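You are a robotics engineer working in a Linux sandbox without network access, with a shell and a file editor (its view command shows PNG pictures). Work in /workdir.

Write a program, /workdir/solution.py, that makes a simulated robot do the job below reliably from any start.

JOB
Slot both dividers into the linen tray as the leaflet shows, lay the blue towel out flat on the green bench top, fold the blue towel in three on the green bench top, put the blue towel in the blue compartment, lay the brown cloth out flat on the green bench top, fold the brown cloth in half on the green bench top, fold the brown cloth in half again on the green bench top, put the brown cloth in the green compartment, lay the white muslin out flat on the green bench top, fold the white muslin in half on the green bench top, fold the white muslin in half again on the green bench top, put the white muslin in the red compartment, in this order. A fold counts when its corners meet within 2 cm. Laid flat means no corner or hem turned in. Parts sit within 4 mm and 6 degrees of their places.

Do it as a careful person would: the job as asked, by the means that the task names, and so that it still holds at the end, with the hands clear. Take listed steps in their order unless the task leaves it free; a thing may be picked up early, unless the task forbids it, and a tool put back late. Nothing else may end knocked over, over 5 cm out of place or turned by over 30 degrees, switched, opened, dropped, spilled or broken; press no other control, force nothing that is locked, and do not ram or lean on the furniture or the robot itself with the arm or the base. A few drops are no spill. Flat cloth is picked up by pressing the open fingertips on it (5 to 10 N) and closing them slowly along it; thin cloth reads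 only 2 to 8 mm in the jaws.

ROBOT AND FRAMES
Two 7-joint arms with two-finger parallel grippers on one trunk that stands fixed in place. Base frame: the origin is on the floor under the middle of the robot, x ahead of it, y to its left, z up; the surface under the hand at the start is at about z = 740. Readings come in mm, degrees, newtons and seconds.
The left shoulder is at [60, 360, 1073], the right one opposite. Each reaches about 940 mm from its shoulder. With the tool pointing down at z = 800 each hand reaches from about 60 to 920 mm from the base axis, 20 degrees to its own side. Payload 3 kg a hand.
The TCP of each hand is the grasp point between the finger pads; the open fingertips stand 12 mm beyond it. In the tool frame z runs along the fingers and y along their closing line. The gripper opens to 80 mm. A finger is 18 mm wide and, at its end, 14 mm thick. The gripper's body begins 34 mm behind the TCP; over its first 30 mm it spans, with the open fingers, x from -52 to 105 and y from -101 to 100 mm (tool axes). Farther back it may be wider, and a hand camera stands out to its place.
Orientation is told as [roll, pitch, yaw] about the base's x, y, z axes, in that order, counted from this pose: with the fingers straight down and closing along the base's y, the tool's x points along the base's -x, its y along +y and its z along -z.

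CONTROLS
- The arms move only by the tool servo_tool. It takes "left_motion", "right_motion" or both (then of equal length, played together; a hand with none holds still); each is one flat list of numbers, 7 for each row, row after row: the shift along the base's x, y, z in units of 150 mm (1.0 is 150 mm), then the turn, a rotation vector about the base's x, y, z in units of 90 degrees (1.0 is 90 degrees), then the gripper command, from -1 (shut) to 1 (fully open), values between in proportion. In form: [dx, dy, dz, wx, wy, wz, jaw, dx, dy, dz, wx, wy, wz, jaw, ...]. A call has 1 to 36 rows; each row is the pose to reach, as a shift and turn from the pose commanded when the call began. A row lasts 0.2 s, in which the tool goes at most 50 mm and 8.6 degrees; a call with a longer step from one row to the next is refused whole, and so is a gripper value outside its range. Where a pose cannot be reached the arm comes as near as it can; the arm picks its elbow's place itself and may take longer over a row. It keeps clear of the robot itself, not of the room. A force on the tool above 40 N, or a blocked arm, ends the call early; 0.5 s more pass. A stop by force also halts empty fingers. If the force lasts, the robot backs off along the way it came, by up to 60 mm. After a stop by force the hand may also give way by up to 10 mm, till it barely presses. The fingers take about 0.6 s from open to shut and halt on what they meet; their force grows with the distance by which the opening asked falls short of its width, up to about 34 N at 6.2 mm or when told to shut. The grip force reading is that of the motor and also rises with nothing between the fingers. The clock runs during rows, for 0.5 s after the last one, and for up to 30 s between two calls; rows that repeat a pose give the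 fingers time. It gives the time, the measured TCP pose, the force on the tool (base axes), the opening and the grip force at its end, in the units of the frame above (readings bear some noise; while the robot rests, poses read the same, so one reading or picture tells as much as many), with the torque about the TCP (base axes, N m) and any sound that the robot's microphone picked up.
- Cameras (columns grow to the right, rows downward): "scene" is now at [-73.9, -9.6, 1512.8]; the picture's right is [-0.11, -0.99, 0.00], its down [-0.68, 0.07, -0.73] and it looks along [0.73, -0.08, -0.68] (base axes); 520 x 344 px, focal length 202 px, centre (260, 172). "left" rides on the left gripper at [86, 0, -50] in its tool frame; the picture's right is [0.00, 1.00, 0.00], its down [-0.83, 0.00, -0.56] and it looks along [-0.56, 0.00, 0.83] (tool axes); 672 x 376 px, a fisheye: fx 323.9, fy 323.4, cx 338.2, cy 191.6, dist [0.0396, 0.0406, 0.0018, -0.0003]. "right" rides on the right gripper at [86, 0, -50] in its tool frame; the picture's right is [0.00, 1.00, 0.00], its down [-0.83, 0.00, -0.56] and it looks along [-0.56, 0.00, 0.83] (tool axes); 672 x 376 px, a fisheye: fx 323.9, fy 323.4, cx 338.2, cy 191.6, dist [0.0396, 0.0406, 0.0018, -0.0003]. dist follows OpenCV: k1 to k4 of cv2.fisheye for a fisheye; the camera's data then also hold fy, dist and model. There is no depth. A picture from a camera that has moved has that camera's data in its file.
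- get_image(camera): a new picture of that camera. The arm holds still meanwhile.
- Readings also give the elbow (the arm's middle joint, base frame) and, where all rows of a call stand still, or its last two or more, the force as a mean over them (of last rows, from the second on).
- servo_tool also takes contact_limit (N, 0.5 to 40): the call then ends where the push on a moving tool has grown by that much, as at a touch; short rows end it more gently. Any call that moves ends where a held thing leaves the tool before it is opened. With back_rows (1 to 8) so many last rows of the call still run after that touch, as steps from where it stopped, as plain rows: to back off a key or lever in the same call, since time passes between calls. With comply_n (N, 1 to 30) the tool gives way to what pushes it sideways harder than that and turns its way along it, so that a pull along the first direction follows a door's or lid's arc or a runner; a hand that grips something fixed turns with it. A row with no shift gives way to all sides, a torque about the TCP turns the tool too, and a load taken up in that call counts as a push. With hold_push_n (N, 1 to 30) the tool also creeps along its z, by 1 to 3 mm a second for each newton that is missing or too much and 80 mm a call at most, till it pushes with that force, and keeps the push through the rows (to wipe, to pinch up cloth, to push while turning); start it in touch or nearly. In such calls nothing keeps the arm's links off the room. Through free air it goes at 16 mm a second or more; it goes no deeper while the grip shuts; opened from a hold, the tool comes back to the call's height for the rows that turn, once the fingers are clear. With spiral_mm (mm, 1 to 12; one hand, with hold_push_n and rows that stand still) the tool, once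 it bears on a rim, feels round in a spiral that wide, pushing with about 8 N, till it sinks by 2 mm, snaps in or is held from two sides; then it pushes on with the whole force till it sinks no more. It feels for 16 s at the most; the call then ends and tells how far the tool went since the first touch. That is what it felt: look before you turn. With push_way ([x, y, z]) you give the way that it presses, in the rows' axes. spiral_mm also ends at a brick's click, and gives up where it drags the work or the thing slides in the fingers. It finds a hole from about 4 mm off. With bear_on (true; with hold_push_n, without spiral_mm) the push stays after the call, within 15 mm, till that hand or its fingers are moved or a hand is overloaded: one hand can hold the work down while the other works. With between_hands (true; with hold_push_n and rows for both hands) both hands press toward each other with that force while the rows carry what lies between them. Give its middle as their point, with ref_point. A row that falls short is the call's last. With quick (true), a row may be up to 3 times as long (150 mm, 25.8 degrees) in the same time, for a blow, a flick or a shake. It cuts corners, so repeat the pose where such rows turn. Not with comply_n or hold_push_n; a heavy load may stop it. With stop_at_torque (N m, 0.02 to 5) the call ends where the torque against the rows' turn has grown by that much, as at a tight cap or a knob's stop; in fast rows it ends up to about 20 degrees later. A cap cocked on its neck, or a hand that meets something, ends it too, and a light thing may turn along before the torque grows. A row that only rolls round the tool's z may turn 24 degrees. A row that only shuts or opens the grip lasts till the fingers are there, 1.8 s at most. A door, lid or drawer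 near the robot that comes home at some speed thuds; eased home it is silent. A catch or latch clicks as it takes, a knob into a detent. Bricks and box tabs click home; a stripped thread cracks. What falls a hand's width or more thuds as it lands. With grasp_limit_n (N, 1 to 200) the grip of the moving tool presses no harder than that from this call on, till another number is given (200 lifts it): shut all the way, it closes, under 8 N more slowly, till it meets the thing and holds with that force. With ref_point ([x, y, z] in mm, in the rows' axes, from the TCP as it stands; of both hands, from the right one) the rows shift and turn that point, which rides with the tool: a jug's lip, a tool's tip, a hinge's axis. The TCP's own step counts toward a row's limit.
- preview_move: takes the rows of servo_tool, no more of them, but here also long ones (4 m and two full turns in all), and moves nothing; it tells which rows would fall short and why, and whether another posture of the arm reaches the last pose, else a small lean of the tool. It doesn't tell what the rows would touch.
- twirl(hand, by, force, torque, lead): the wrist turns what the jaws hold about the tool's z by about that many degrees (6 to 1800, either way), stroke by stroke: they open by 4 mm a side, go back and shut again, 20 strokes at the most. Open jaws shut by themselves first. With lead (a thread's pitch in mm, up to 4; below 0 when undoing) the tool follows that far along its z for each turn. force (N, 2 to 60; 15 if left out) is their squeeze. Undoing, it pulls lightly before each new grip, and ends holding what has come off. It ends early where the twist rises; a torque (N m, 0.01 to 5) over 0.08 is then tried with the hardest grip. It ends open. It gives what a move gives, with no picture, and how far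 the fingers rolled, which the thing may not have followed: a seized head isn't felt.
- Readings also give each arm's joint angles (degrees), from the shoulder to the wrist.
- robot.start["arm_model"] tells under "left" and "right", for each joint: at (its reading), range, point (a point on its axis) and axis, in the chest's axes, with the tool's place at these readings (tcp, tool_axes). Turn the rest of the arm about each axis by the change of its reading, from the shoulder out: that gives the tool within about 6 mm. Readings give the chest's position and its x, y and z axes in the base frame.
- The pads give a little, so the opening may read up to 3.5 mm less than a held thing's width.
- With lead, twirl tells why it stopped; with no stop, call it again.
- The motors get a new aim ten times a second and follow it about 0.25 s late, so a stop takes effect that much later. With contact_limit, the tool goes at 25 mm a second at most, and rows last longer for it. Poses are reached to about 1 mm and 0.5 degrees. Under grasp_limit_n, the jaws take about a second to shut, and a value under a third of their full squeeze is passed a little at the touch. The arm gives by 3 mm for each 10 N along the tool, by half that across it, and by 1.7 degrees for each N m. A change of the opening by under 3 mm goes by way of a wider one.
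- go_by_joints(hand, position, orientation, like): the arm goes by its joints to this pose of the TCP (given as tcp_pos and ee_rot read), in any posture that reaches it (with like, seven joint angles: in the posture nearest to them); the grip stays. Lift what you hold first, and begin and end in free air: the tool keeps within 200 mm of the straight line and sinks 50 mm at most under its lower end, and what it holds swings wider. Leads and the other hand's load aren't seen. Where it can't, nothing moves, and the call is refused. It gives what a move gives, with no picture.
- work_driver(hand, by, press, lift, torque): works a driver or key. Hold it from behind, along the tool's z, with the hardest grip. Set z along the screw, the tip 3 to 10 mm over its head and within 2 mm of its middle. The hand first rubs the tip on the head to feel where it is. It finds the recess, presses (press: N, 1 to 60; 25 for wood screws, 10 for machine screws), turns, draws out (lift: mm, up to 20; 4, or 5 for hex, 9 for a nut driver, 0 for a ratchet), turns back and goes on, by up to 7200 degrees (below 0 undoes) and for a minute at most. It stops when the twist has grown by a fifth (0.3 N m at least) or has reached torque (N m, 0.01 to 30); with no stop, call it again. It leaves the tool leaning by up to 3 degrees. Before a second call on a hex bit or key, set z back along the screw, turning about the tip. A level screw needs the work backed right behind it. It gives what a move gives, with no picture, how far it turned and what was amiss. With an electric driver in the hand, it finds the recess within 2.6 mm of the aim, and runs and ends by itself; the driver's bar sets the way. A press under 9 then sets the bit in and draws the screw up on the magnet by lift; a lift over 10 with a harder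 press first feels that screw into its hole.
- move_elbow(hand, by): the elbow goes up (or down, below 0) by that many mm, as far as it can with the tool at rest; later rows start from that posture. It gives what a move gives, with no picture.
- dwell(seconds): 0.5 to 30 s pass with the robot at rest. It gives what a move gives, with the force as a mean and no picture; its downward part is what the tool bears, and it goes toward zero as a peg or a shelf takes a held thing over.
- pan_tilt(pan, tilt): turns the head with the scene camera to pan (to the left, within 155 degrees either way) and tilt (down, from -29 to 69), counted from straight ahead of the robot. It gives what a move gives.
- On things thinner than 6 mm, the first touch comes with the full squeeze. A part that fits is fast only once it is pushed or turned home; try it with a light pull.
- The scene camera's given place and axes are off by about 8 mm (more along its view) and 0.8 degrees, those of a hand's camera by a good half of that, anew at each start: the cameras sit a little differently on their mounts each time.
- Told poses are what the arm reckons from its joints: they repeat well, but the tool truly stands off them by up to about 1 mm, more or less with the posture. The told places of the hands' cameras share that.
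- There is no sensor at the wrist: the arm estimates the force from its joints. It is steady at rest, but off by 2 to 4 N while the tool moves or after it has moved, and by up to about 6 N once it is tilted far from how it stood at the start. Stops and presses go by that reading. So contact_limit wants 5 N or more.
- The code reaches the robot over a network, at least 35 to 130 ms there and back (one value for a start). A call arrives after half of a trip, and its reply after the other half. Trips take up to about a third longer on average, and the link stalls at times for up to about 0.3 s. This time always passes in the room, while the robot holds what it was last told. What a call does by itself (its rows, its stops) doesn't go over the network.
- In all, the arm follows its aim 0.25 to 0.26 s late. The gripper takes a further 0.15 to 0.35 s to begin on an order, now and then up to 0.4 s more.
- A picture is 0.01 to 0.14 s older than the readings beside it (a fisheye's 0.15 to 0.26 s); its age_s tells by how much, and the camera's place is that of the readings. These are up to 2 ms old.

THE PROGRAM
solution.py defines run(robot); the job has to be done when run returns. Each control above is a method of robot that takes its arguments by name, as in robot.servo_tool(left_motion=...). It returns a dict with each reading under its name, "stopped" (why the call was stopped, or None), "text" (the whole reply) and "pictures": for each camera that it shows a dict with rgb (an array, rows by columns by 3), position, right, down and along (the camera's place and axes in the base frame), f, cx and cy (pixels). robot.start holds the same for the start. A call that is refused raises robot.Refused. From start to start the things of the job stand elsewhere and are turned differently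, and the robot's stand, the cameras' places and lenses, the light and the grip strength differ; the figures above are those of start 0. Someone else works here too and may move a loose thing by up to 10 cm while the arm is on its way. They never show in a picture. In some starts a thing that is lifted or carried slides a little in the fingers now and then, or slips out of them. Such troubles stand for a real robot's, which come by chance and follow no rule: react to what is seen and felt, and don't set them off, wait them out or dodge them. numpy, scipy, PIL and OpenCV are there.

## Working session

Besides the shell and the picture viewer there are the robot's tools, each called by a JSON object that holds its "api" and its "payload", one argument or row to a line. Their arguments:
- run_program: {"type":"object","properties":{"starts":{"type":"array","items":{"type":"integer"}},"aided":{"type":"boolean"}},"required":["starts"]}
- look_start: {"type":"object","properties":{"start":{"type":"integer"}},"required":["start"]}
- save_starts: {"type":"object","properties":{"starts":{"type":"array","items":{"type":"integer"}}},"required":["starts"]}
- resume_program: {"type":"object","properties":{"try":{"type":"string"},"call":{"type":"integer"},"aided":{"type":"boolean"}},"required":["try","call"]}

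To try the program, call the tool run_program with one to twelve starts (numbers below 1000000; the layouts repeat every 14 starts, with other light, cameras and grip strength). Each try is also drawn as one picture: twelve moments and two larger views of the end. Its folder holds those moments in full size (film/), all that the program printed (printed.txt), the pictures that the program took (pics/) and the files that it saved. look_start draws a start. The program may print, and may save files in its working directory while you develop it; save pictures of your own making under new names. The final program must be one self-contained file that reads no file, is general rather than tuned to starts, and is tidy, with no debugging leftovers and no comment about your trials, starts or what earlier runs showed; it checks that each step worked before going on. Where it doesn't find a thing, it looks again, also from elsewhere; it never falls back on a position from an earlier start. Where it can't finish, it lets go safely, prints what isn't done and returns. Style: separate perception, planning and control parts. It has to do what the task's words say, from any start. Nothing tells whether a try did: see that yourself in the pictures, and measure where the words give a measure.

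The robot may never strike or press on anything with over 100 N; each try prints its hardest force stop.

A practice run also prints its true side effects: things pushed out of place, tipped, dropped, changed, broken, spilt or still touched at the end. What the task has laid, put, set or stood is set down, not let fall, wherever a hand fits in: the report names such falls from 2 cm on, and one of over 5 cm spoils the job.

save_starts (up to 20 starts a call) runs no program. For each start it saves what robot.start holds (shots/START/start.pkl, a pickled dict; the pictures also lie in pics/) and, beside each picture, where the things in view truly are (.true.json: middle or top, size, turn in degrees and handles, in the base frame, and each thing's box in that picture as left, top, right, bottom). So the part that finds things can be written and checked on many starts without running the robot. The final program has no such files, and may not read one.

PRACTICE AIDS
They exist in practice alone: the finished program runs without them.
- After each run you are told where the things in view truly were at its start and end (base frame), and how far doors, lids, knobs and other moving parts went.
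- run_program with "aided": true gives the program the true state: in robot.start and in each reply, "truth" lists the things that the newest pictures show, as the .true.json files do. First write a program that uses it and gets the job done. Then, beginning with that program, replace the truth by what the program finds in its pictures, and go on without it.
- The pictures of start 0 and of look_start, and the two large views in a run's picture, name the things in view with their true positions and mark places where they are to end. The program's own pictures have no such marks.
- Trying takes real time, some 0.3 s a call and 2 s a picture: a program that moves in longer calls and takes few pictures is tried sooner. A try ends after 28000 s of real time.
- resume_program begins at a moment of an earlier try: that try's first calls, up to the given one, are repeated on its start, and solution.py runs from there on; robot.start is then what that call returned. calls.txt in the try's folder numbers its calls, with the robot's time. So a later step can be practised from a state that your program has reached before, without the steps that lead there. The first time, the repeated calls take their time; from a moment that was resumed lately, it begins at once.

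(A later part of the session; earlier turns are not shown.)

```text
truly, at the end (base frame, mm): long divider middle [761.0, -628.0, 767.0], turned -90.0 degrees; short divider middle [762.0, -535.0, 767.0], turned 0.0 degrees; blue towel middle [758.0, -716.0, 750.0], its own corners [[905.0, -774.0, 750.0], [624.0, -762.0, 764.0], [617.0, -659.0, 759.0], [909.0, -672.0, 766.0]], 36% lying open; green bench top top [913.0, -245.0, 740.0], turned -90.0 degrees; blue compartment top [761.0, -719.0, 746.0], turned -90.0 degrees; brown cloth middle [850.0, -538.0, 749.0], its own corners [[781.0, -601.0, 754.0], [787.0, -601.0, 747.0], [786.0, -599.0, 747.0], [784.0, -605.0, 748.0]], 27% lying open; green compartment top [853.0, -536.0, 746.0], turned -90.0 degrees; white muslin middle [664.0, -542.0, 752.0], its own corners [[597.0, -592.0, 747.0], [600.0, -596.0, 747.0], [597.0, -605.0, 752.0], [601.0, -605.0, 752.0]], 23% lying open; red compartment top [670.0, -536.0, 746.0], turned -90.0 degrees; linen tray middle [761.0, -628.0, 760.0], turned -90.0 degrees; side plate middle [440.0, 845.0, 830.0], turned 0.0 degrees
truly, parts that move: gift box left front ear turns from 90 (shut) to 0 (open) degrees: -0 at the start, -0 to -0 on the way, -0 at the end; gift box left side turns from 90 (shut) to 0 (open) degrees: 0 at the start, 0 to 0 on the way, 0 at the end; gift box left back ear turns from 90 (shut) to 0 (open) degrees: 0 at the start, 0 to 0 on the way, 0 at the end; gift box left lid wing turns from 90 (shut) to 0 (open) degrees: 0 at the start, 0 to 0 on the way, 0 at the end
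   57 s  The long divider sits in its slots.
   95 s  The short divider sits in its slots.
  379 s  The blue towel lies flat.
  450 s  Trying again: the fold is not neat.
  657 s  The blue towel lies flat.
  707 s  The blue towel is folded to 2 layers.
  760 s  The blue towel is folded to 3 layers.
  830 s  The blue towel lies in its compartment.
 1009 s  The brown cloth lies flat.
 1065 s  The brown cloth is folded to 2 layers.
 1139 s  The brown cloth is folded to 4 layers.
 1204 s  The brown cloth lies in its compartment.
 1628 s  The white muslin lies flat.
 1688 s  The white muslin is folded to 2 layers.
 1762 s  The white muslin is folded to 4 layers.
 1825 s  The white muslin lies in its compartment.
The dividers are in their slots, and the three cloths lie folded in their compartments.

start 119: the program ran to its end; ended at 1208 s after 689 calls; force stops 0; side effects: none; picture: runs/039_start119/film.png
truly, at the start (base frame, mm): long divider middle [721.0, -338.0, 761.0], turned -92.0 degrees; short divider middle [899.0, -173.0, 761.0], turned 18.0 degrees; blue towel middle [694.0, -177.0, 758.0], its own corners [[747.0, -75.0, 741.0], [673.0, -130.0, 741.0], [632.0, -197.0, 789.0], [798.0, -273.0, 741.0]], 28% lying open; green bench top top [913.0, -195.0, 740.0], turned -90.0 degrees; blue compartment top [756.0, -666.0, 746.0], turned -90.0 degrees; brown cloth middle [807.0, 51.0, 755.0], its own corners [[875.0, 88.0, 741.0], [774.0, 151.0, 767.0], [690.0, 49.0, 741.0], [888.0, -59.0, 742.0]], 38% lying open; green compartment top [847.0, -483.0, 746.0], turned -90.0 degrees; white muslin middle [721.0, 315.0, 758.0], its own corners [[797.0, 335.0, 741.0], [732.0, 373.0, 747.0], [614.0, 317.0, 741.0], [781.0, 210.0, 741.0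]], 31% lying open; red compartment top [664.0, -483.0, 746.0], turned -90.0 degrees
truly, at the end (base frame, mm): long divider middle [765.0, -583.0, 767.0], turned -90.0 degrees; short divider middle [766.0, -491.0, 767.0], turned 0.0 degrees; blue towel middle [765.0, -672.0, 749.0], its own corners [[621.0, -610.0, 755.0], [914.0, -621.0, 751.0], [909.0, -735.0, 752.0], [613.0, -717.0, 749.0]], 35% lying open; green bench top top [913.0, -195.0, 740.0], turned -90.0 degrees; blue compartment top [765.0, -674.0, 746.0], turned -90.0 degrees; brown cloth middle [853.0, -495.0, 749.0], its own corners [[782.0, -556.0, 747.0], [789.0, -560.0, 753.0], [788.0, -559.0, 753.0], [784.0, -549.0, 747.0]], 27% lying open; green compartment top [857.0, -491.0, 746.0], turned -90.0 degrees; white muslin middle [670.0, -492.0, 749.0], its own corners [[609.0, -560.0, 761.0], [607.0, -561.0, 749.0], [604.0, -551.0, 752.0], [605.0, -547.0, 747.0]], 25% lying open; red compartment top [674.0, -491.0, 746.0], turned -90.0 degrees; linen tray middle [766.0, -583.0, 760.0], turned -90.0 degrees
truly, parts that move: gift box left front ear turns from 90 (shut) to 0 (open) degrees: -0 at the start, -0 to -0 on the way, -0 at the end; gift box left side turns from 90 (shut) to 0 (open) degrees: 0 at the start, 0 to 0 on the way, 0 at the end; gift box left back ear turns from 90 (shut) to 0 (open) degrees: 0 at the start, 0 to 0 on the way, 0 at the end; gift box left lid wing turns from 90 (shut) to 0 (open) degrees: 0 at the start, 0 to 0 on the way, 0 at the end
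   53 s  Trying again: the long divider did not find its slots.
   96 s  The long divider sits in its slots.
  133 s  Trying again: the short divider did not find its slots.
  178 s  The short divider sits in its slots.
  307 s  The blue towel lies flat.
  357 s  The blue towel is folded to 2 layers.
  420 s  The blue towel is folded to 3 layers.
  486 s  The blue towel lies in its compartment.
  647 s  The brown cloth lies flat.
  704 s  The brown cloth is folded to 2 layers.
  775 s  The brown cloth is folded to 4 layers.
  838 s  The brown cloth lies in its compartment.
  999 s  The white muslin lies flat.
 1057 s  The white muslin is folded to 2 layers.
 1142 s  The white muslin is folded to 4 layers.
 1205 s  The white muslin lies in its compartment.
The dividers are in their slots, and the three cloths lie folded in their compartments.

start 120: the program ran to its end; ended at 1298 s after 715 calls; force stops 0; side effects: none; picture: runs/039_start120/film.png
truly, at the start (base frame, mm): long divider middle [761.0, -332.0, 761.0], turned -88.0 degrees; short divider middle [917.0, -175.0, 761.0], turned 28.0 degrees; blue towel middle [694.0, -177.0, 758.0], its own corners [[747.0, -75.0, 741.0], [673.0, -130.0, 741.0], [632.0, -197.0, 789.0], [798.0, -273.0, 741.0]], 28% lying open; green bench top top [913.0, -195.0, 740.0], turned -90.0 degrees; blue compartment top [756.0, -666.0, 746.0], turned -90.0 degrees; brown cloth middle [776.0, 62.0, 757.0], its own corners [[840.0, 96.0, 741.0], [747.0, 164.0, 768.0], [677.0, 61.0, 745.0], [831.0, -22.0, 741.0]], 34% lying open; green compartment top [847.0, -483.0, 746.0], turned -90.0 degrees; white muslin middle [748.0, 314.0, 758.0], its own corners [[812.0, 323.0, 741.0], [754.0, 369.0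, 742.0], [640.0, 316.0, 742.0], [814.0, 223.0, 741.0]], 30% lying open; red compartment top [664.0, -483.0, 746.0], turned -90.0 degrees; linen tray middle [756.0, -575.0, 760.0], turned -90.0 degrees; gift box left front ear middle [623.0, -359.0, 581.0], turned to -0.0 degrees (shut 90.0, open 0.0); gift box left side middle [623.0, -257.0, 581.0], turned to 0.0 degrees (shut 90.0, open 0.0)
truly, at the end (base frame, mm): long divider middle [760.0, -580.0, 767.0], turned -90.0 degrees; short divider middle [761.0, -488.0, 767.0], turned 0.0 degrees; blue towel middle [759.0, -667.0, 750.0], its own corners [[909.0, -723.0, 749.0], [614.0, -732.0, 750.0], [610.0, -610.0, 766.0], [905.0, -598.0, 755.0]], 34% lying open; green bench top top [913.0, -195.0, 740.0], turned -90.0 degrees; blue compartment top [760.0, -671.0, 746.0], turned -90.0 degrees; brown cloth middle [849.0, -492.0, 749.0], its own corners [[780.0, -556.0, 748.0], [781.0, -557.0, 747.0], [787.0, -556.0, 747.0], [784.0, -551.0, 749.0]], 25% lying open; green compartment top [852.0, -488.0, 746.0], turned -90.0 degrees; white muslin middle [662.0, -489.0, 749.0], its own corners [[600.0, -557.0, 747.0], [593.0, -548.0, 748.0], [594.0, -550.0, 747.0], [600.0, -552.0, 749.0]], 27% lying open; red compartment top [669.0, -488.0, 746.0], turned -90.0 degrees; linen tray middle [760.0, -579.0, 760.0], turned -90.0 degrees
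truly, parts that move: gift box left front ear turns from 90 (shut) to 0 (open) degrees: -0 at the start, -0 to -0 on the way, -0 at the end; gift box left side turns from 90 (shut) to 0 (open) degrees: 0 at the start, 0 to 0 on the way, 0 at the end; gift box left back ear turns from 90 (shut) to 0 (open) degrees: 0 at the start, 0 to 0 on the way, 0 at the end; gift box left lid wing turns from 90 (shut) to 0 (open) degrees: 0 at the start, 0 to 0 on the way, 0 at the end
   58 s  The long divider sits in its slots.
   95 s  The short divider sits in its slots.
  404 s  The blue towel lies flat.
  459 s  The blue towel is folded to 2 layers.
  508 s  The blue towel is folded to 3 layers.
  579 s  The blue towel lies in its compartment.
  774 s  The brown cloth lies flat.
  830 s  The brown cloth is folded to 2 layers.
  903 s  The brown cloth is folded to 4 layers.
  967 s  The brown cloth lies in its compartment.
 1097 s  The white muslin lies flat.
 1155 s  The white muslin is folded to 2 layers.
 1230 s  The white muslin is folded to 4 layers.
 1295 s  The white muslin lies in its compartment.
The dividers are in their slots, and the three cloths lie folded in their compartments.

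start 121: the program ran to its end; ended at 1100 s after 630 calls; force stops 0; side effects: none; picture: runs/039_start121/film.png
truly, at the start (base frame, mm): long divider middle [749.0, -235.0, 761.0], turned -92.0 degrees; short divider middle [856.0, -101.0, 761.0], turned -23.0 degrees; blue towel middle [726.0, -78.0, 758.0], its own corners [[799.0, 28.0, 749.0], [699.0, -31.0, 741.0], [679.0, -116.0, 788.0], [784.0, -156.0, 741.0]], 29% lying open; green bench top top [913.0, -95.0, 740.0], turned -90.0 degrees; blue compartment top [756.0, -566.0, 746.0], turned -90.0 degrees; brown cloth middle [770.0, 180.0, 758.0], its own corners [[854.0, 245.0, 745.0], [758.0, 256.0, 773.0], [723.0, 196.0, 741.0], [852.0, 79.0, 741.0]], 31% lying open; green compartment top [847.0, -383.0, 746.0], turned -90.0 degrees; white muslin middle [719.0, 424.0, 755.0], its own corners [[772.0, 436.0, 741.0], [704.0, 466.0, 752.0], [572.0, 409.0, 744.0], [797.0, 357.0, 741.0]], 37% lying open; red compartment top [664.0, -383.0, 746.0], turned -90.0 degrees; linen tray middle [756.0, -475.0, 760.0], turned -90.0 degrees; gift box left front ear middle [623.0, -259.0, 581.0], turned to -0.0 degrees (shut 90.0, open 0.0); gift box left side middle [623.0, -157.0, 581.0], turned to 0.0 degrees (shut 90.0, open 0.0)
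truly, at the end (base frame, mm): long divider middle [765.0, -479.0, 767.0], turned -90.0 degrees; short divider middle [765.0, -386.0, 767.0], turned 0.0 degrees; blue towel middle [765.0, -569.0, 749.0], its own corners [[623.0, -504.0, 759.0], [906.0, -510.0, 767.0], [912.0, -632.0, 753.0], [619.0, -626.0, 754.0]], 34% lying open; green bench top top [913.0, -95.0, 740.0], turned -90.0 degrees; blue compartment top [765.0, -570.0, 746.0], turned -90.0 degrees; brown cloth middle [853.0, -395.0, 753.0], its own corners [[787.0, -452.0, 755.0], [798.0, -454.0, 751.0], [786.0, -452.0, 747.0], [790.0, -450.0, 753.0]], 22% lying open; green compartment top [857.0, -387.0, 746.0], turned -90.0 degrees; white muslin middle [672.0, -386.0, 750.0], its own corners [[605.0, -445.0, 747.0], [608.0, -453.0, 747.0], [607.0, -450.0, 753.0], [604.0, -440.0, 747.0]], 26% lying open; red compartment top [674.0, -387.0, 746.0], turned -90.0 degrees; linen tray middle [765.0, -479.0, 760.0], turned -90.0 degrees
truly, parts that move: gift box left front ear turns from 90 (shut) to 0 (open) degrees: -0 at the start, -0 to -0 on the way, -0 at the end; gift box left side turns from 90 (shut) to 0 (open) degrees: 0 at the start, 0 to 0 on the way, 0 at the end; gift box left back ear turns from 90 (shut) to 0 (open) degrees: 0 at the start, 0 to 0 on the way, 0 at the end; gift box left lid wing turns from 90 (shut) to 0 (open) degrees: 0 at the start, 0 to 0 on the way, 0 at the end
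   54 s  The long divider sits in its slots.
   91 s  The short divider sits in its slots.
  201 s  The blue towel lies flat.
  254 s  The blue towel is folded to 2 layers.
  302 s  The blue towel is folded to 3 layers.
  366 s  The blue towel lies in its compartment.
  523 s  The brown cloth lies flat.
  580 s  The brown cloth is folded to 2 layers.
  649 s  The brown cloth is folded to 4 layers.
  708 s  The brown cloth lies in its compartment.
  907 s  The white muslin lies flat.
  963 s  The white muslin is folded to 2 layers.
 1035 s  The white muslin is folded to 4 layers.
 1096 s  The white muslin lies in its compartment.
The dividers are in their slots, and the three cloths lie folded in their compartments.

start 122: the program ran to its end; ended at 1094 s after 622 calls; force stops 0; side effects: none; picture: runs/039_start122/film.png
truly, at the start (base frame, mm): long divider middle [739.0, -344.0, 761.0], turned -87.0 degrees; short divider middle [907.0, -209.0, 761.0], turned 9.0 degrees; blue towel middle [645.0, -164.0, 758.0], its own corners [[707.0, -63.0, 742.0], [617.0, -109.0, 741.0], [588.0, -194.0, 785.0], [688.0, -234.0, 741.0]], 26% lying open; green bench top top [913.0, -195.0, 740.0], turned -90.0 degrees; blue compartment top [756.0, -666.0, 746.0], turned -90.0 degrees; brown cloth middle [732.0, 77.0, 756.0], its own corners [[802.0, 107.0, 741.0], [715.0, 141.0, 772.0], [626.0, 65.0, 741.0], [825.0, -15.0, 742.0]], 34% lying open; green compartment top [847.0, -483.0, 746.0], turned -90.0 degrees; white muslin middle [708.0, 318.0, 756.0], its own corners [[767.0, 334.0, 741.0], [712.0, 359.0, 741.0], [592.0, 333.0, 742.0], [772.0, 222.0, 741.0]], 33% lying open; red compartment top [664.0, -483.0, 746.0], turned -90.0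 degrees; linen tray middle [756.0, -575.0, 760.0], turned -90.0 degrees; gift box left front ear middle [623.0, -359.0, 581.0], turned to -0.0 degrees (shut 90.0, open 0.0); gift box left side middle [623.0, -257.0, 581.0], turned to 0.0 degrees (shut 90.0, open 0.0)
truly, at the end (base frame, mm): long divider middle [762.0, -576.0, 767.0], turned -90.0 degrees; short divider middle [763.0, -484.0, 767.0], turned 0.0 degrees; blue towel middle [763.0, -666.0, 750.0], its own corners [[910.0, -731.0, 751.0], [614.0, -723.0, 753.0], [617.0, -602.0, 758.0], [909.0, -607.0, 759.0]], 34% lying open; green bench top top [913.0, -195.0, 740.0], turned -90.0 degrees; blue compartment top [761.0, -668.0, 746.0], turned -90.0 degrees; brown cloth middle [853.0, -489.0, 749.0], its own corners [[787.0, -553.0, 749.0], [791.0, -551.0, 752.0], [785.0, -547.0, 747.0], [786.0, -554.0, 747.0]], 27% lying open; green compartment top [854.0, -485.0, 746.0], turned -90.0 degrees; white muslin middle [668.0, -487.0, 749.0], its own corners [[603.0, -544.0, 747.0], [603.0, -555.0, 748.0], [600.0, -557.0, 747.0], [601.0, -546.0, 748.0]], 26% lying open; red compartment top [671.0, -484.0, 746.0], turned -90.0 degrees; linen tray middle [762.0, -576.0, 760.0], turned -90.0 degrees
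truly, parts that move: gift box left front ear turns from 90 (shut) to 0 (open) degrees: -0 at the start, -0 to -0 on the way, -0 at the end; gift box left side turns from 90 (shut) to 0 (open) degrees: 0 at the start, 0 to 0 on the way, 0 at the end; gift box left back ear turns from 90 (shut) to 0 (open) degrees: 0 at the start, 0 to 0 on the way, 0 at the end; gift box left lid wing turns from 90 (shut) to 0 (open) degrees: 0 at the start, 0 to 0 on the way, 0 at the end
   56 s  The long divider sits in its slots.
   93 s  The short divider sits in its slots.
  213 s  The blue towel lies flat.
  280 s  The blue towel is folded to 2 layers.
  330 s  The blue towel is folded to 3 layers.
  398 s  The blue towel lies in its compartment.
  584 s  The brown cloth lies flat.
  640 s  The brown cloth is folded to 2 layers.
  712 s  The brown cloth is folded to 4 layers.
  775 s  The brown cloth lies in its compartment.
  900 s  The white muslin lies flat.
  956 s  The white muslin is folded to 2 layers.
 1029 s  The white muslin is folded to 4 layers.
 1091 s  The white muslin lies in its compartment.
The dividers are in their slots, and the three cloths lie folded in their compartments.

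start 123: the program ran to its end; ended at 1923 s after 1112 calls; force stops 0; side effects: none; picture: runs/039_start123/film.png
truly, at the start (base frame, mm): long divider middle [726.0, -336.0, 761.0], turned -88.0 degrees; short divider middle [876.0, -176.0, 761.0], turned 29.0 degrees; blue towel middle [744.0, -174.0, 757.0], its own corners [[817.0, -67.0, 741.0], [725.0, -119.0, 741.0], [573.0, -269.0, 741.0], [795.0, -251.0, 742.0]], 34% lying open; green bench top top [913.0, -195.0, 740.0], turned -90.0 degrees; blue compartment top [756.0, -666.0, 746.0], turned -90.0 degrees; brown cloth middle [764.0, 56.0, 755.0], its own corners [[844.0, 109.0, 741.0], [736.0, 132.0, 775.0], [661.0, 43.0, 746.0], [866.0, -31.0, 742.0]], 39% lying open; green compartment top [847.0, -483.0, 746.0], turned -90.0 degrees; white muslin middle [692.0, 319.0, 755.0], its own corners [[760.0, 345.0, 741.0], [692.0, 378.0, 749.0], [543.0, 315.0, 742.0], [753.0, 225.0, 741.0]], 39% lying open; red compartment top [664.0, -483.0, 746.0], turned -90.0 degrees
truly, at the end (base frame, mm): long divider middle [761.0, -585.0, 767.0], turned -90.0 degrees; short divider middle [761.0, -492.0, 767.0], turned 180.0 degrees; blue towel middle [761.0, -680.0, 749.0], its own corners [[906.0, -745.0, 749.0], [610.0, -735.0, 751.0], [631.0, -612.0, 766.0], [900.0, -641.0, 760.0]], 35% lying open; green bench top top [913.0, -195.0, 740.0], turned -90.0 degrees; blue compartment top [762.0, -676.0, 746.0], turned -90.0 degrees; brown cloth middle [850.0, -495.0, 749.0], its own corners [[788.0, -563.0, 754.0], [785.0, -554.0, 752.0], [783.0, -557.0, 747.0], [790.0, -558.0, 758.0]], 27% lying open; green compartment top [853.0, -493.0, 746.0], turned -90.0 degrees;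 white muslin middle [664.0, -496.0, 749.0], its own corners [[605.0, -563.0, 755.0], [598.0, -554.0, 749.0], [596.0, -556.0, 750.0], [605.0, -565.0, 754.0]], 27% lying open; red compartment top [670.0, -493.0, 746.0], turned -90.0 degrees; linen tray middle [761.0, -585.0, 760.0], turned -90.0 degrees
truly, parts that move: gift box left front ear turns from 90 (shut) to 0 (open) degrees: -0 at the start, -0 to -0 on the way, -0 at the end; gift box left side turns from 90 (shut) to 0 (open) degrees: 0 at the start, 0 to 0 on the way, 0 at the end; gift box left back ear turns from 90 (shut) to 0 (open) degrees: 0 at the start, 0 to 0 on the way, 0 at the end; gift box left lid wing turns from 90 (shut) to 0 (open) degrees: 0 at the start, 0 to 0 on the way, 0 at the end
   55 s  The long divider sits in its slots.
   73 s  Trying again: stopped in row 8 (right hand): the held thing left the tool; the commanded pose is now the measured one.
  115 s  Trying again: the short divider did not find its slots.
  161 s  The short divider sits in its slots.
  220 s  Trying again: another cloth lies in the work place.
  320 s  The blue towel lies flat.
  370 s  The blue towel is folded to 2 layers.
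  419 s  The blue towel is folded to 3 layers.
  485 s  The blue towel lies in its compartment.
  692 s  The brown cloth lies flat.
  748 s  The brown cloth is folded to 2 layers.
  818 s  The brown cloth is folded to 4 layers.
  880 s  The brown cloth lies in its compartment.
 1163 s  The white muslin lies flat.
 1221 s  The white muslin is folded to 2 layers.
 1295 s  The white muslin is folded to 4 layers.
 1362 s  Trying again: it does not lie neatly in its compartment.
 1370 s  Trying again: it is not to be seen on the bench.
 1729 s  The white muslin lies flat.
 1784 s  The white muslin is folded to 2 layers.
 1855 s  The white muslin is folded to 4 layers.
 1919 s  The white muslin lies in its compartment.
The dividers are in their slots, and the three cloths lie folded in their compartments.
```

```bash
cd /workdir; grep -n "FLAT" runs/039_start112/log.txt | cut -c1-200; awk '/1367s|136[0-9]s/{f=1} f' runs/039_start112/log.txt | cut -c1-260 | sed -n 1,45p
```

```text
155:[139   226s w  463] FLAT 2 ([[953, -208, 741], [938, 72, 757], [537, 78, 741], [543, -215, 745]], 0.97, 757.0)
469:[402   683s w 1365] FLAT 6 ([[571, -201, 741], [837, -205, 753], [847, 63, 748], [583, 69, 741]], 0.96, 753.0)
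914:[789  1367s w 2689] FLAT 9 ([[842, 62, 741], [814, -196, 741], [564, -208, 741], [571, 57, 741]], 0.96, 751.0)
1122:[976  1662s w 3115] FLAT 0 ([[572, -207, 741], [579, 64, 741], [850, 65, 745], [847, -204, 741]], 0.97, 749.0)
1229:[1064  1795s w 3300] FLAT 0 ([[568, -208, 741], [570, 62, 741], [844, 67, 745], [844, -204, 741]], 1.0, 749.0)
[789  1367s w 2689] LOOK white area 0.99 [704.6 -76.7] yaw 0.3 [280.  271.5 277.6 273.4] gaps [ 4.9  6.8 15.8  6.5] wavy 9 ([[842, 62, 741], [814, -196, 741], [564, -208, 741], [571, 57, 741]], 0.96, 751.0)
[789  1367s w 2689] FLAT 9 ([[842, 62, 741], [814, -196, 741], [564, -208, 741], [571, 57, 741]], 0.96, 751.0)
[789  1367s w 2689] edge [44.6 37.4] turn -0.3 [-38.   41.7]
[789  1367s w 2689] shove [-38.   41.7] 0 {'left': array([706.,  32.])}
   . 790 1370.1 9 {'quick': True} l[705.3  32.3 817.4][  0.   0. -91.] F[ 0.  2. -1.] w76.0 g0 r[ 569.1 -539.4 1128.1][ 0. 16.  0.] F[ 1. -1.  3.] w80.0 g0 
   . 791 1371.2 3  l[706.7  32.1 758.7][  0.   0. -91.] F[-1.  1. -1.] w76.0 g0 
   . 792 1372.6 4 {'hold_push_n': 6.0, 'push_way': [0, 0, -1]} l[707.5  32.  753.3][  0.   0. -91.] F[-1.  2.  6.] w76.0 g0 
   . 793 1374.3 6 {'hold_push_n': 6.0, 'push_way': [0, 0, -1]} l[668.7  72.7 753.2][  0.  -0. -92.] F[2. 0. 7.] w76.0 g1 
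   . 794 1375.4 2  l[667.5  74.  809.8][ -0.   0. -92.] F[ 0.  2. -1.] w76.0 g0 
   . 795 1377.9 9 {'quick': True} l[ 683.    99.3 1148.5][-0. 16. -0.] F[ 0.  1. -0.] w80.0 g0 r[ 719.  -222.1 1148.3][ 0. 16. -0.] F[ 0. -0.  2.] w80.0 g0 
[797  1378s w 2709] LOOK white area 0.96 [673.  -36.6] yaw 1.8 [280.7 267.6 272.8 267.4] gaps [ 3.3  3.1 14.7  4.4] wavy 9 ([[804, 105, 741], [785, -152, 741], [539, -174, 746], [535, 92, 741]], 0.94, 755.0)
[797  1378s w 2709] edge [12. 12.] turn -1.8 [-8.9  1.6]
   . 798 1381.6 11 {'quick': True} l[519.9 102.5 810.2][ 55.  -0. -90.] F[-1.  3. -2.] w73.0 g0 r[ 520.9 -184.6  810.7][-55.   0.  90.] F[ 2. -0. -1.] w73.0 g0 
   . 799 1384.1 6  l[533.3  82.2 720.6][ 55.   0. -90.] F[-1.  3. -1.] w73.0 g0 r[ 532.9 -163.   721.1][-55.   0.  90.] F[ 1.  1. -2.] w73.0 g0 
   . 800 1385.6 2 {'grasp_limit_n': 10} l[533.6  82.1 724.2][ 55.   0. -90.] F[-0.  3.  4.] w58.0 g3 r[ 533.5 -164.5  724.5][-55.   0.  90.] F[3. 1. 4.] w58.2 g3 
   . 801 1392.1 23  l[513.7  82.8 747.1][ 55.   0. -90.] F[-0.  3.  0.] w3.0 g10 r[ 513.5 -164.5  744.9][-55.  -0.  90.] F[ 0.  1. -0.] w10.7 g12 
   . 802 1393.7 1 {'grasp_limit_n': 200} l[514.   82.6 748.3][ 55.   0. -90.] F[0. 4. 5.] w2.2 g30 r[ 513.8 -164.6  746.6][-55.  -0.  90.] F[-1. -0.  3.] w2.5 g14 
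   . 803 1394.4 1  l[514.   82.6 748.3][ 55.   0. -90.] F[0. 3. 4.] w2.2 g30 r[ 513.8 -164.7  746.6][-55.  -0.  90.] F[-1.  0.  3.] w2.5 g13 
   . 804 1396.6 2  r[ 513.3 -164.9  748.3][-55.  -0.  90.] F[ 1. -0.  2.] w1.9 g30 
[804  1397s w 2744] clamp {'left': (2.2, 29.6, array([514. ,  82.6, 748.3]), array([0.3, 3.3, 4.7])), 'right': (1.9, 29.9, array([ 513.3, -164.9,  748.3]), array([ 0.8, -0.2,  1.7]))}
[804  1397s w 2744] clamped
   . 805 1397.5 6  l[494.1  83.  746.2][ 58.  -0. -90.] F[ 0.  3. -3.] w1.8 g30 r[ 500.9 -164.1  746.4][-57.  -0.  90.] F[ 2.  0. -2.] w1.8 g30 
[805  1398s w 2747] SETBACK the left hand fell short
   . 806 1398.5 2  l[494.1  83.  749.1][ 58.  -0. -90.] F[-1.  3. -3.] w39.8 g0 r[ 500.8 -163.5  748.9][-57.  -0.  90.] F[ 1.  0. -1.] w39.8 g0 
   . 807 1399.8 4  l[493.7  82.9 890.3][ 58.  -0. -90.] F[-2.  3. -2.] w39.8 g0 r[ 501.6 -164.6  891. ][-57.   0.  90.] F[ 1. -0. -1.] w39.8 g0 
[807  1400s w 2752] joints left [  12.6   10.4   25.5  143.8 -124.1   42.    60.8]
[807  1400s w 2752] joints right [ -52.5  -82.2  109.5  145.1  143.9   22.6 -140. ]
   . 808 1403.0 10 {'quick': True} l[ 683.1   99.8 1147.7][ 0. 16. -0.] F[-0.  1.  1.] w79.8 g0 r[ 717.9 -221.4 1147.7][-0. 16.  0.] F[ 1. -1.  2.] w79.8 g0 
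[810  1403s w 2760] LOOK white area 0.73 [635.4 -30.6] yaw 0.4 [266.  201.6 272.5 214.7] gaps [ 2.3  2.4 17.7  8.1] wavy 11 ([[737, 107, 741], [708, -149, 741], [521, -165, 683], [512, 94, 684]], 0.77, 749.0)
[810  1403s w 2760] edge [-55.3 -68.4] turn -0.4 [64.9 -4.2]
[810  1403s w 2760] shove [64.9 -4.2] 0 {'right': array([710., -28.])}
   . 811 1405.8 9 {'quick': True} l[ 568.7  539.5 1128.6][ 0. 16. -0.] F[-0.  2.  0.] w79.8 g0 r[710.7 -28.  816.8][ 0.  0. -0.] F[0. 0. 1.] w75.8 g0 
   . 812 1406.9 3  r[710.2 -28.1 763.2][ 0.  0. -0.] F[ 1. -1.  1.] w75.8 g0 
   . 813 1408.9 7 {'hold_push_n': 6.0, 'push_way': [0, 0, -1]} r[710.2 -27.8 755.3][ 0.  0. -0.] F[ 0. -1.  3.] w75.8 g0 
   . 814 1410.8 7 {'hold_push_n': 6.0, 'push_way': [0, 0, -1]} r[775.  -32.6 753.7][ 0. -0. -0.] F[-1. -0.  6.] w75.8 g0 
   . 815 1411.8 2  r[774.7 -32.8 810.1][-0. -0. -0.] F[ 2. -0.  1.] w75.8 g0 
   . 816 1414.3 9 {'quick': True} l[ 682.4   99.6 1148.4][ 0. 16.  0.] F[0. 2. 0.] w79.8 g0 r[ 718.9 -221.9 1148.7][ 0. 16. -0.] F[ 1. -0.  4.] w79.8 g0 
[818  1414s w 2779] LOOK white area 0.91 [659.9 -31.4] yaw -1.6 [271.7 248.7 270.2 265.8] gaps [ 2.4  2.9 18.5  7.8] wavy 13 ([[787, 103, 741], [755, -153, 741], [510, -160, 732], [517, 105, 739]], 0.96, 750.0)
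[818  1414s w 2779] edge [ -4.2 -21.3] turn 1.6 [15.8 -3.8]
[818  1414s w 2779] shove [15.8 -3.8] 2 {'right': array([760., -32.])}
   . 819 1417.0 9 {'quick': True} l[ 568.6  540.4 1127.8][ 0. 16. -0.] F[0. 1. 1.] w79.8 g0 r[759.7 -32.5 816.9][ 0.  0. -1.] F[-0.  0.  2.] w75.8 g0 
   . 820 1418.2 3  r[760.7 -31.5 758.3][ 0. -0. -2.] F[-1. -1.  2.] w75.8 g0 
   . 821 1419.5 4 {'hold_push_n': 6.0, 'push_way': [0, 0, -1]} r[761.  -32.  753.7][ 0. -0. -2.] F[-0. -1.  4.] w75.8 g0 
   . 822 1420.7 3 {'hold_push_n': 6.0, 'push_way': [0, 0, -1]} r[776.  -32.2 753.6][ 0. -0.  0.] F[-2. -0.  7.] w75.8 g0 
   . 823 1421.7 2  r[775.6 -32.8 811.9][ 0. -0.  0.] F[ 1. -0.  1.] w75.8 g0 
```

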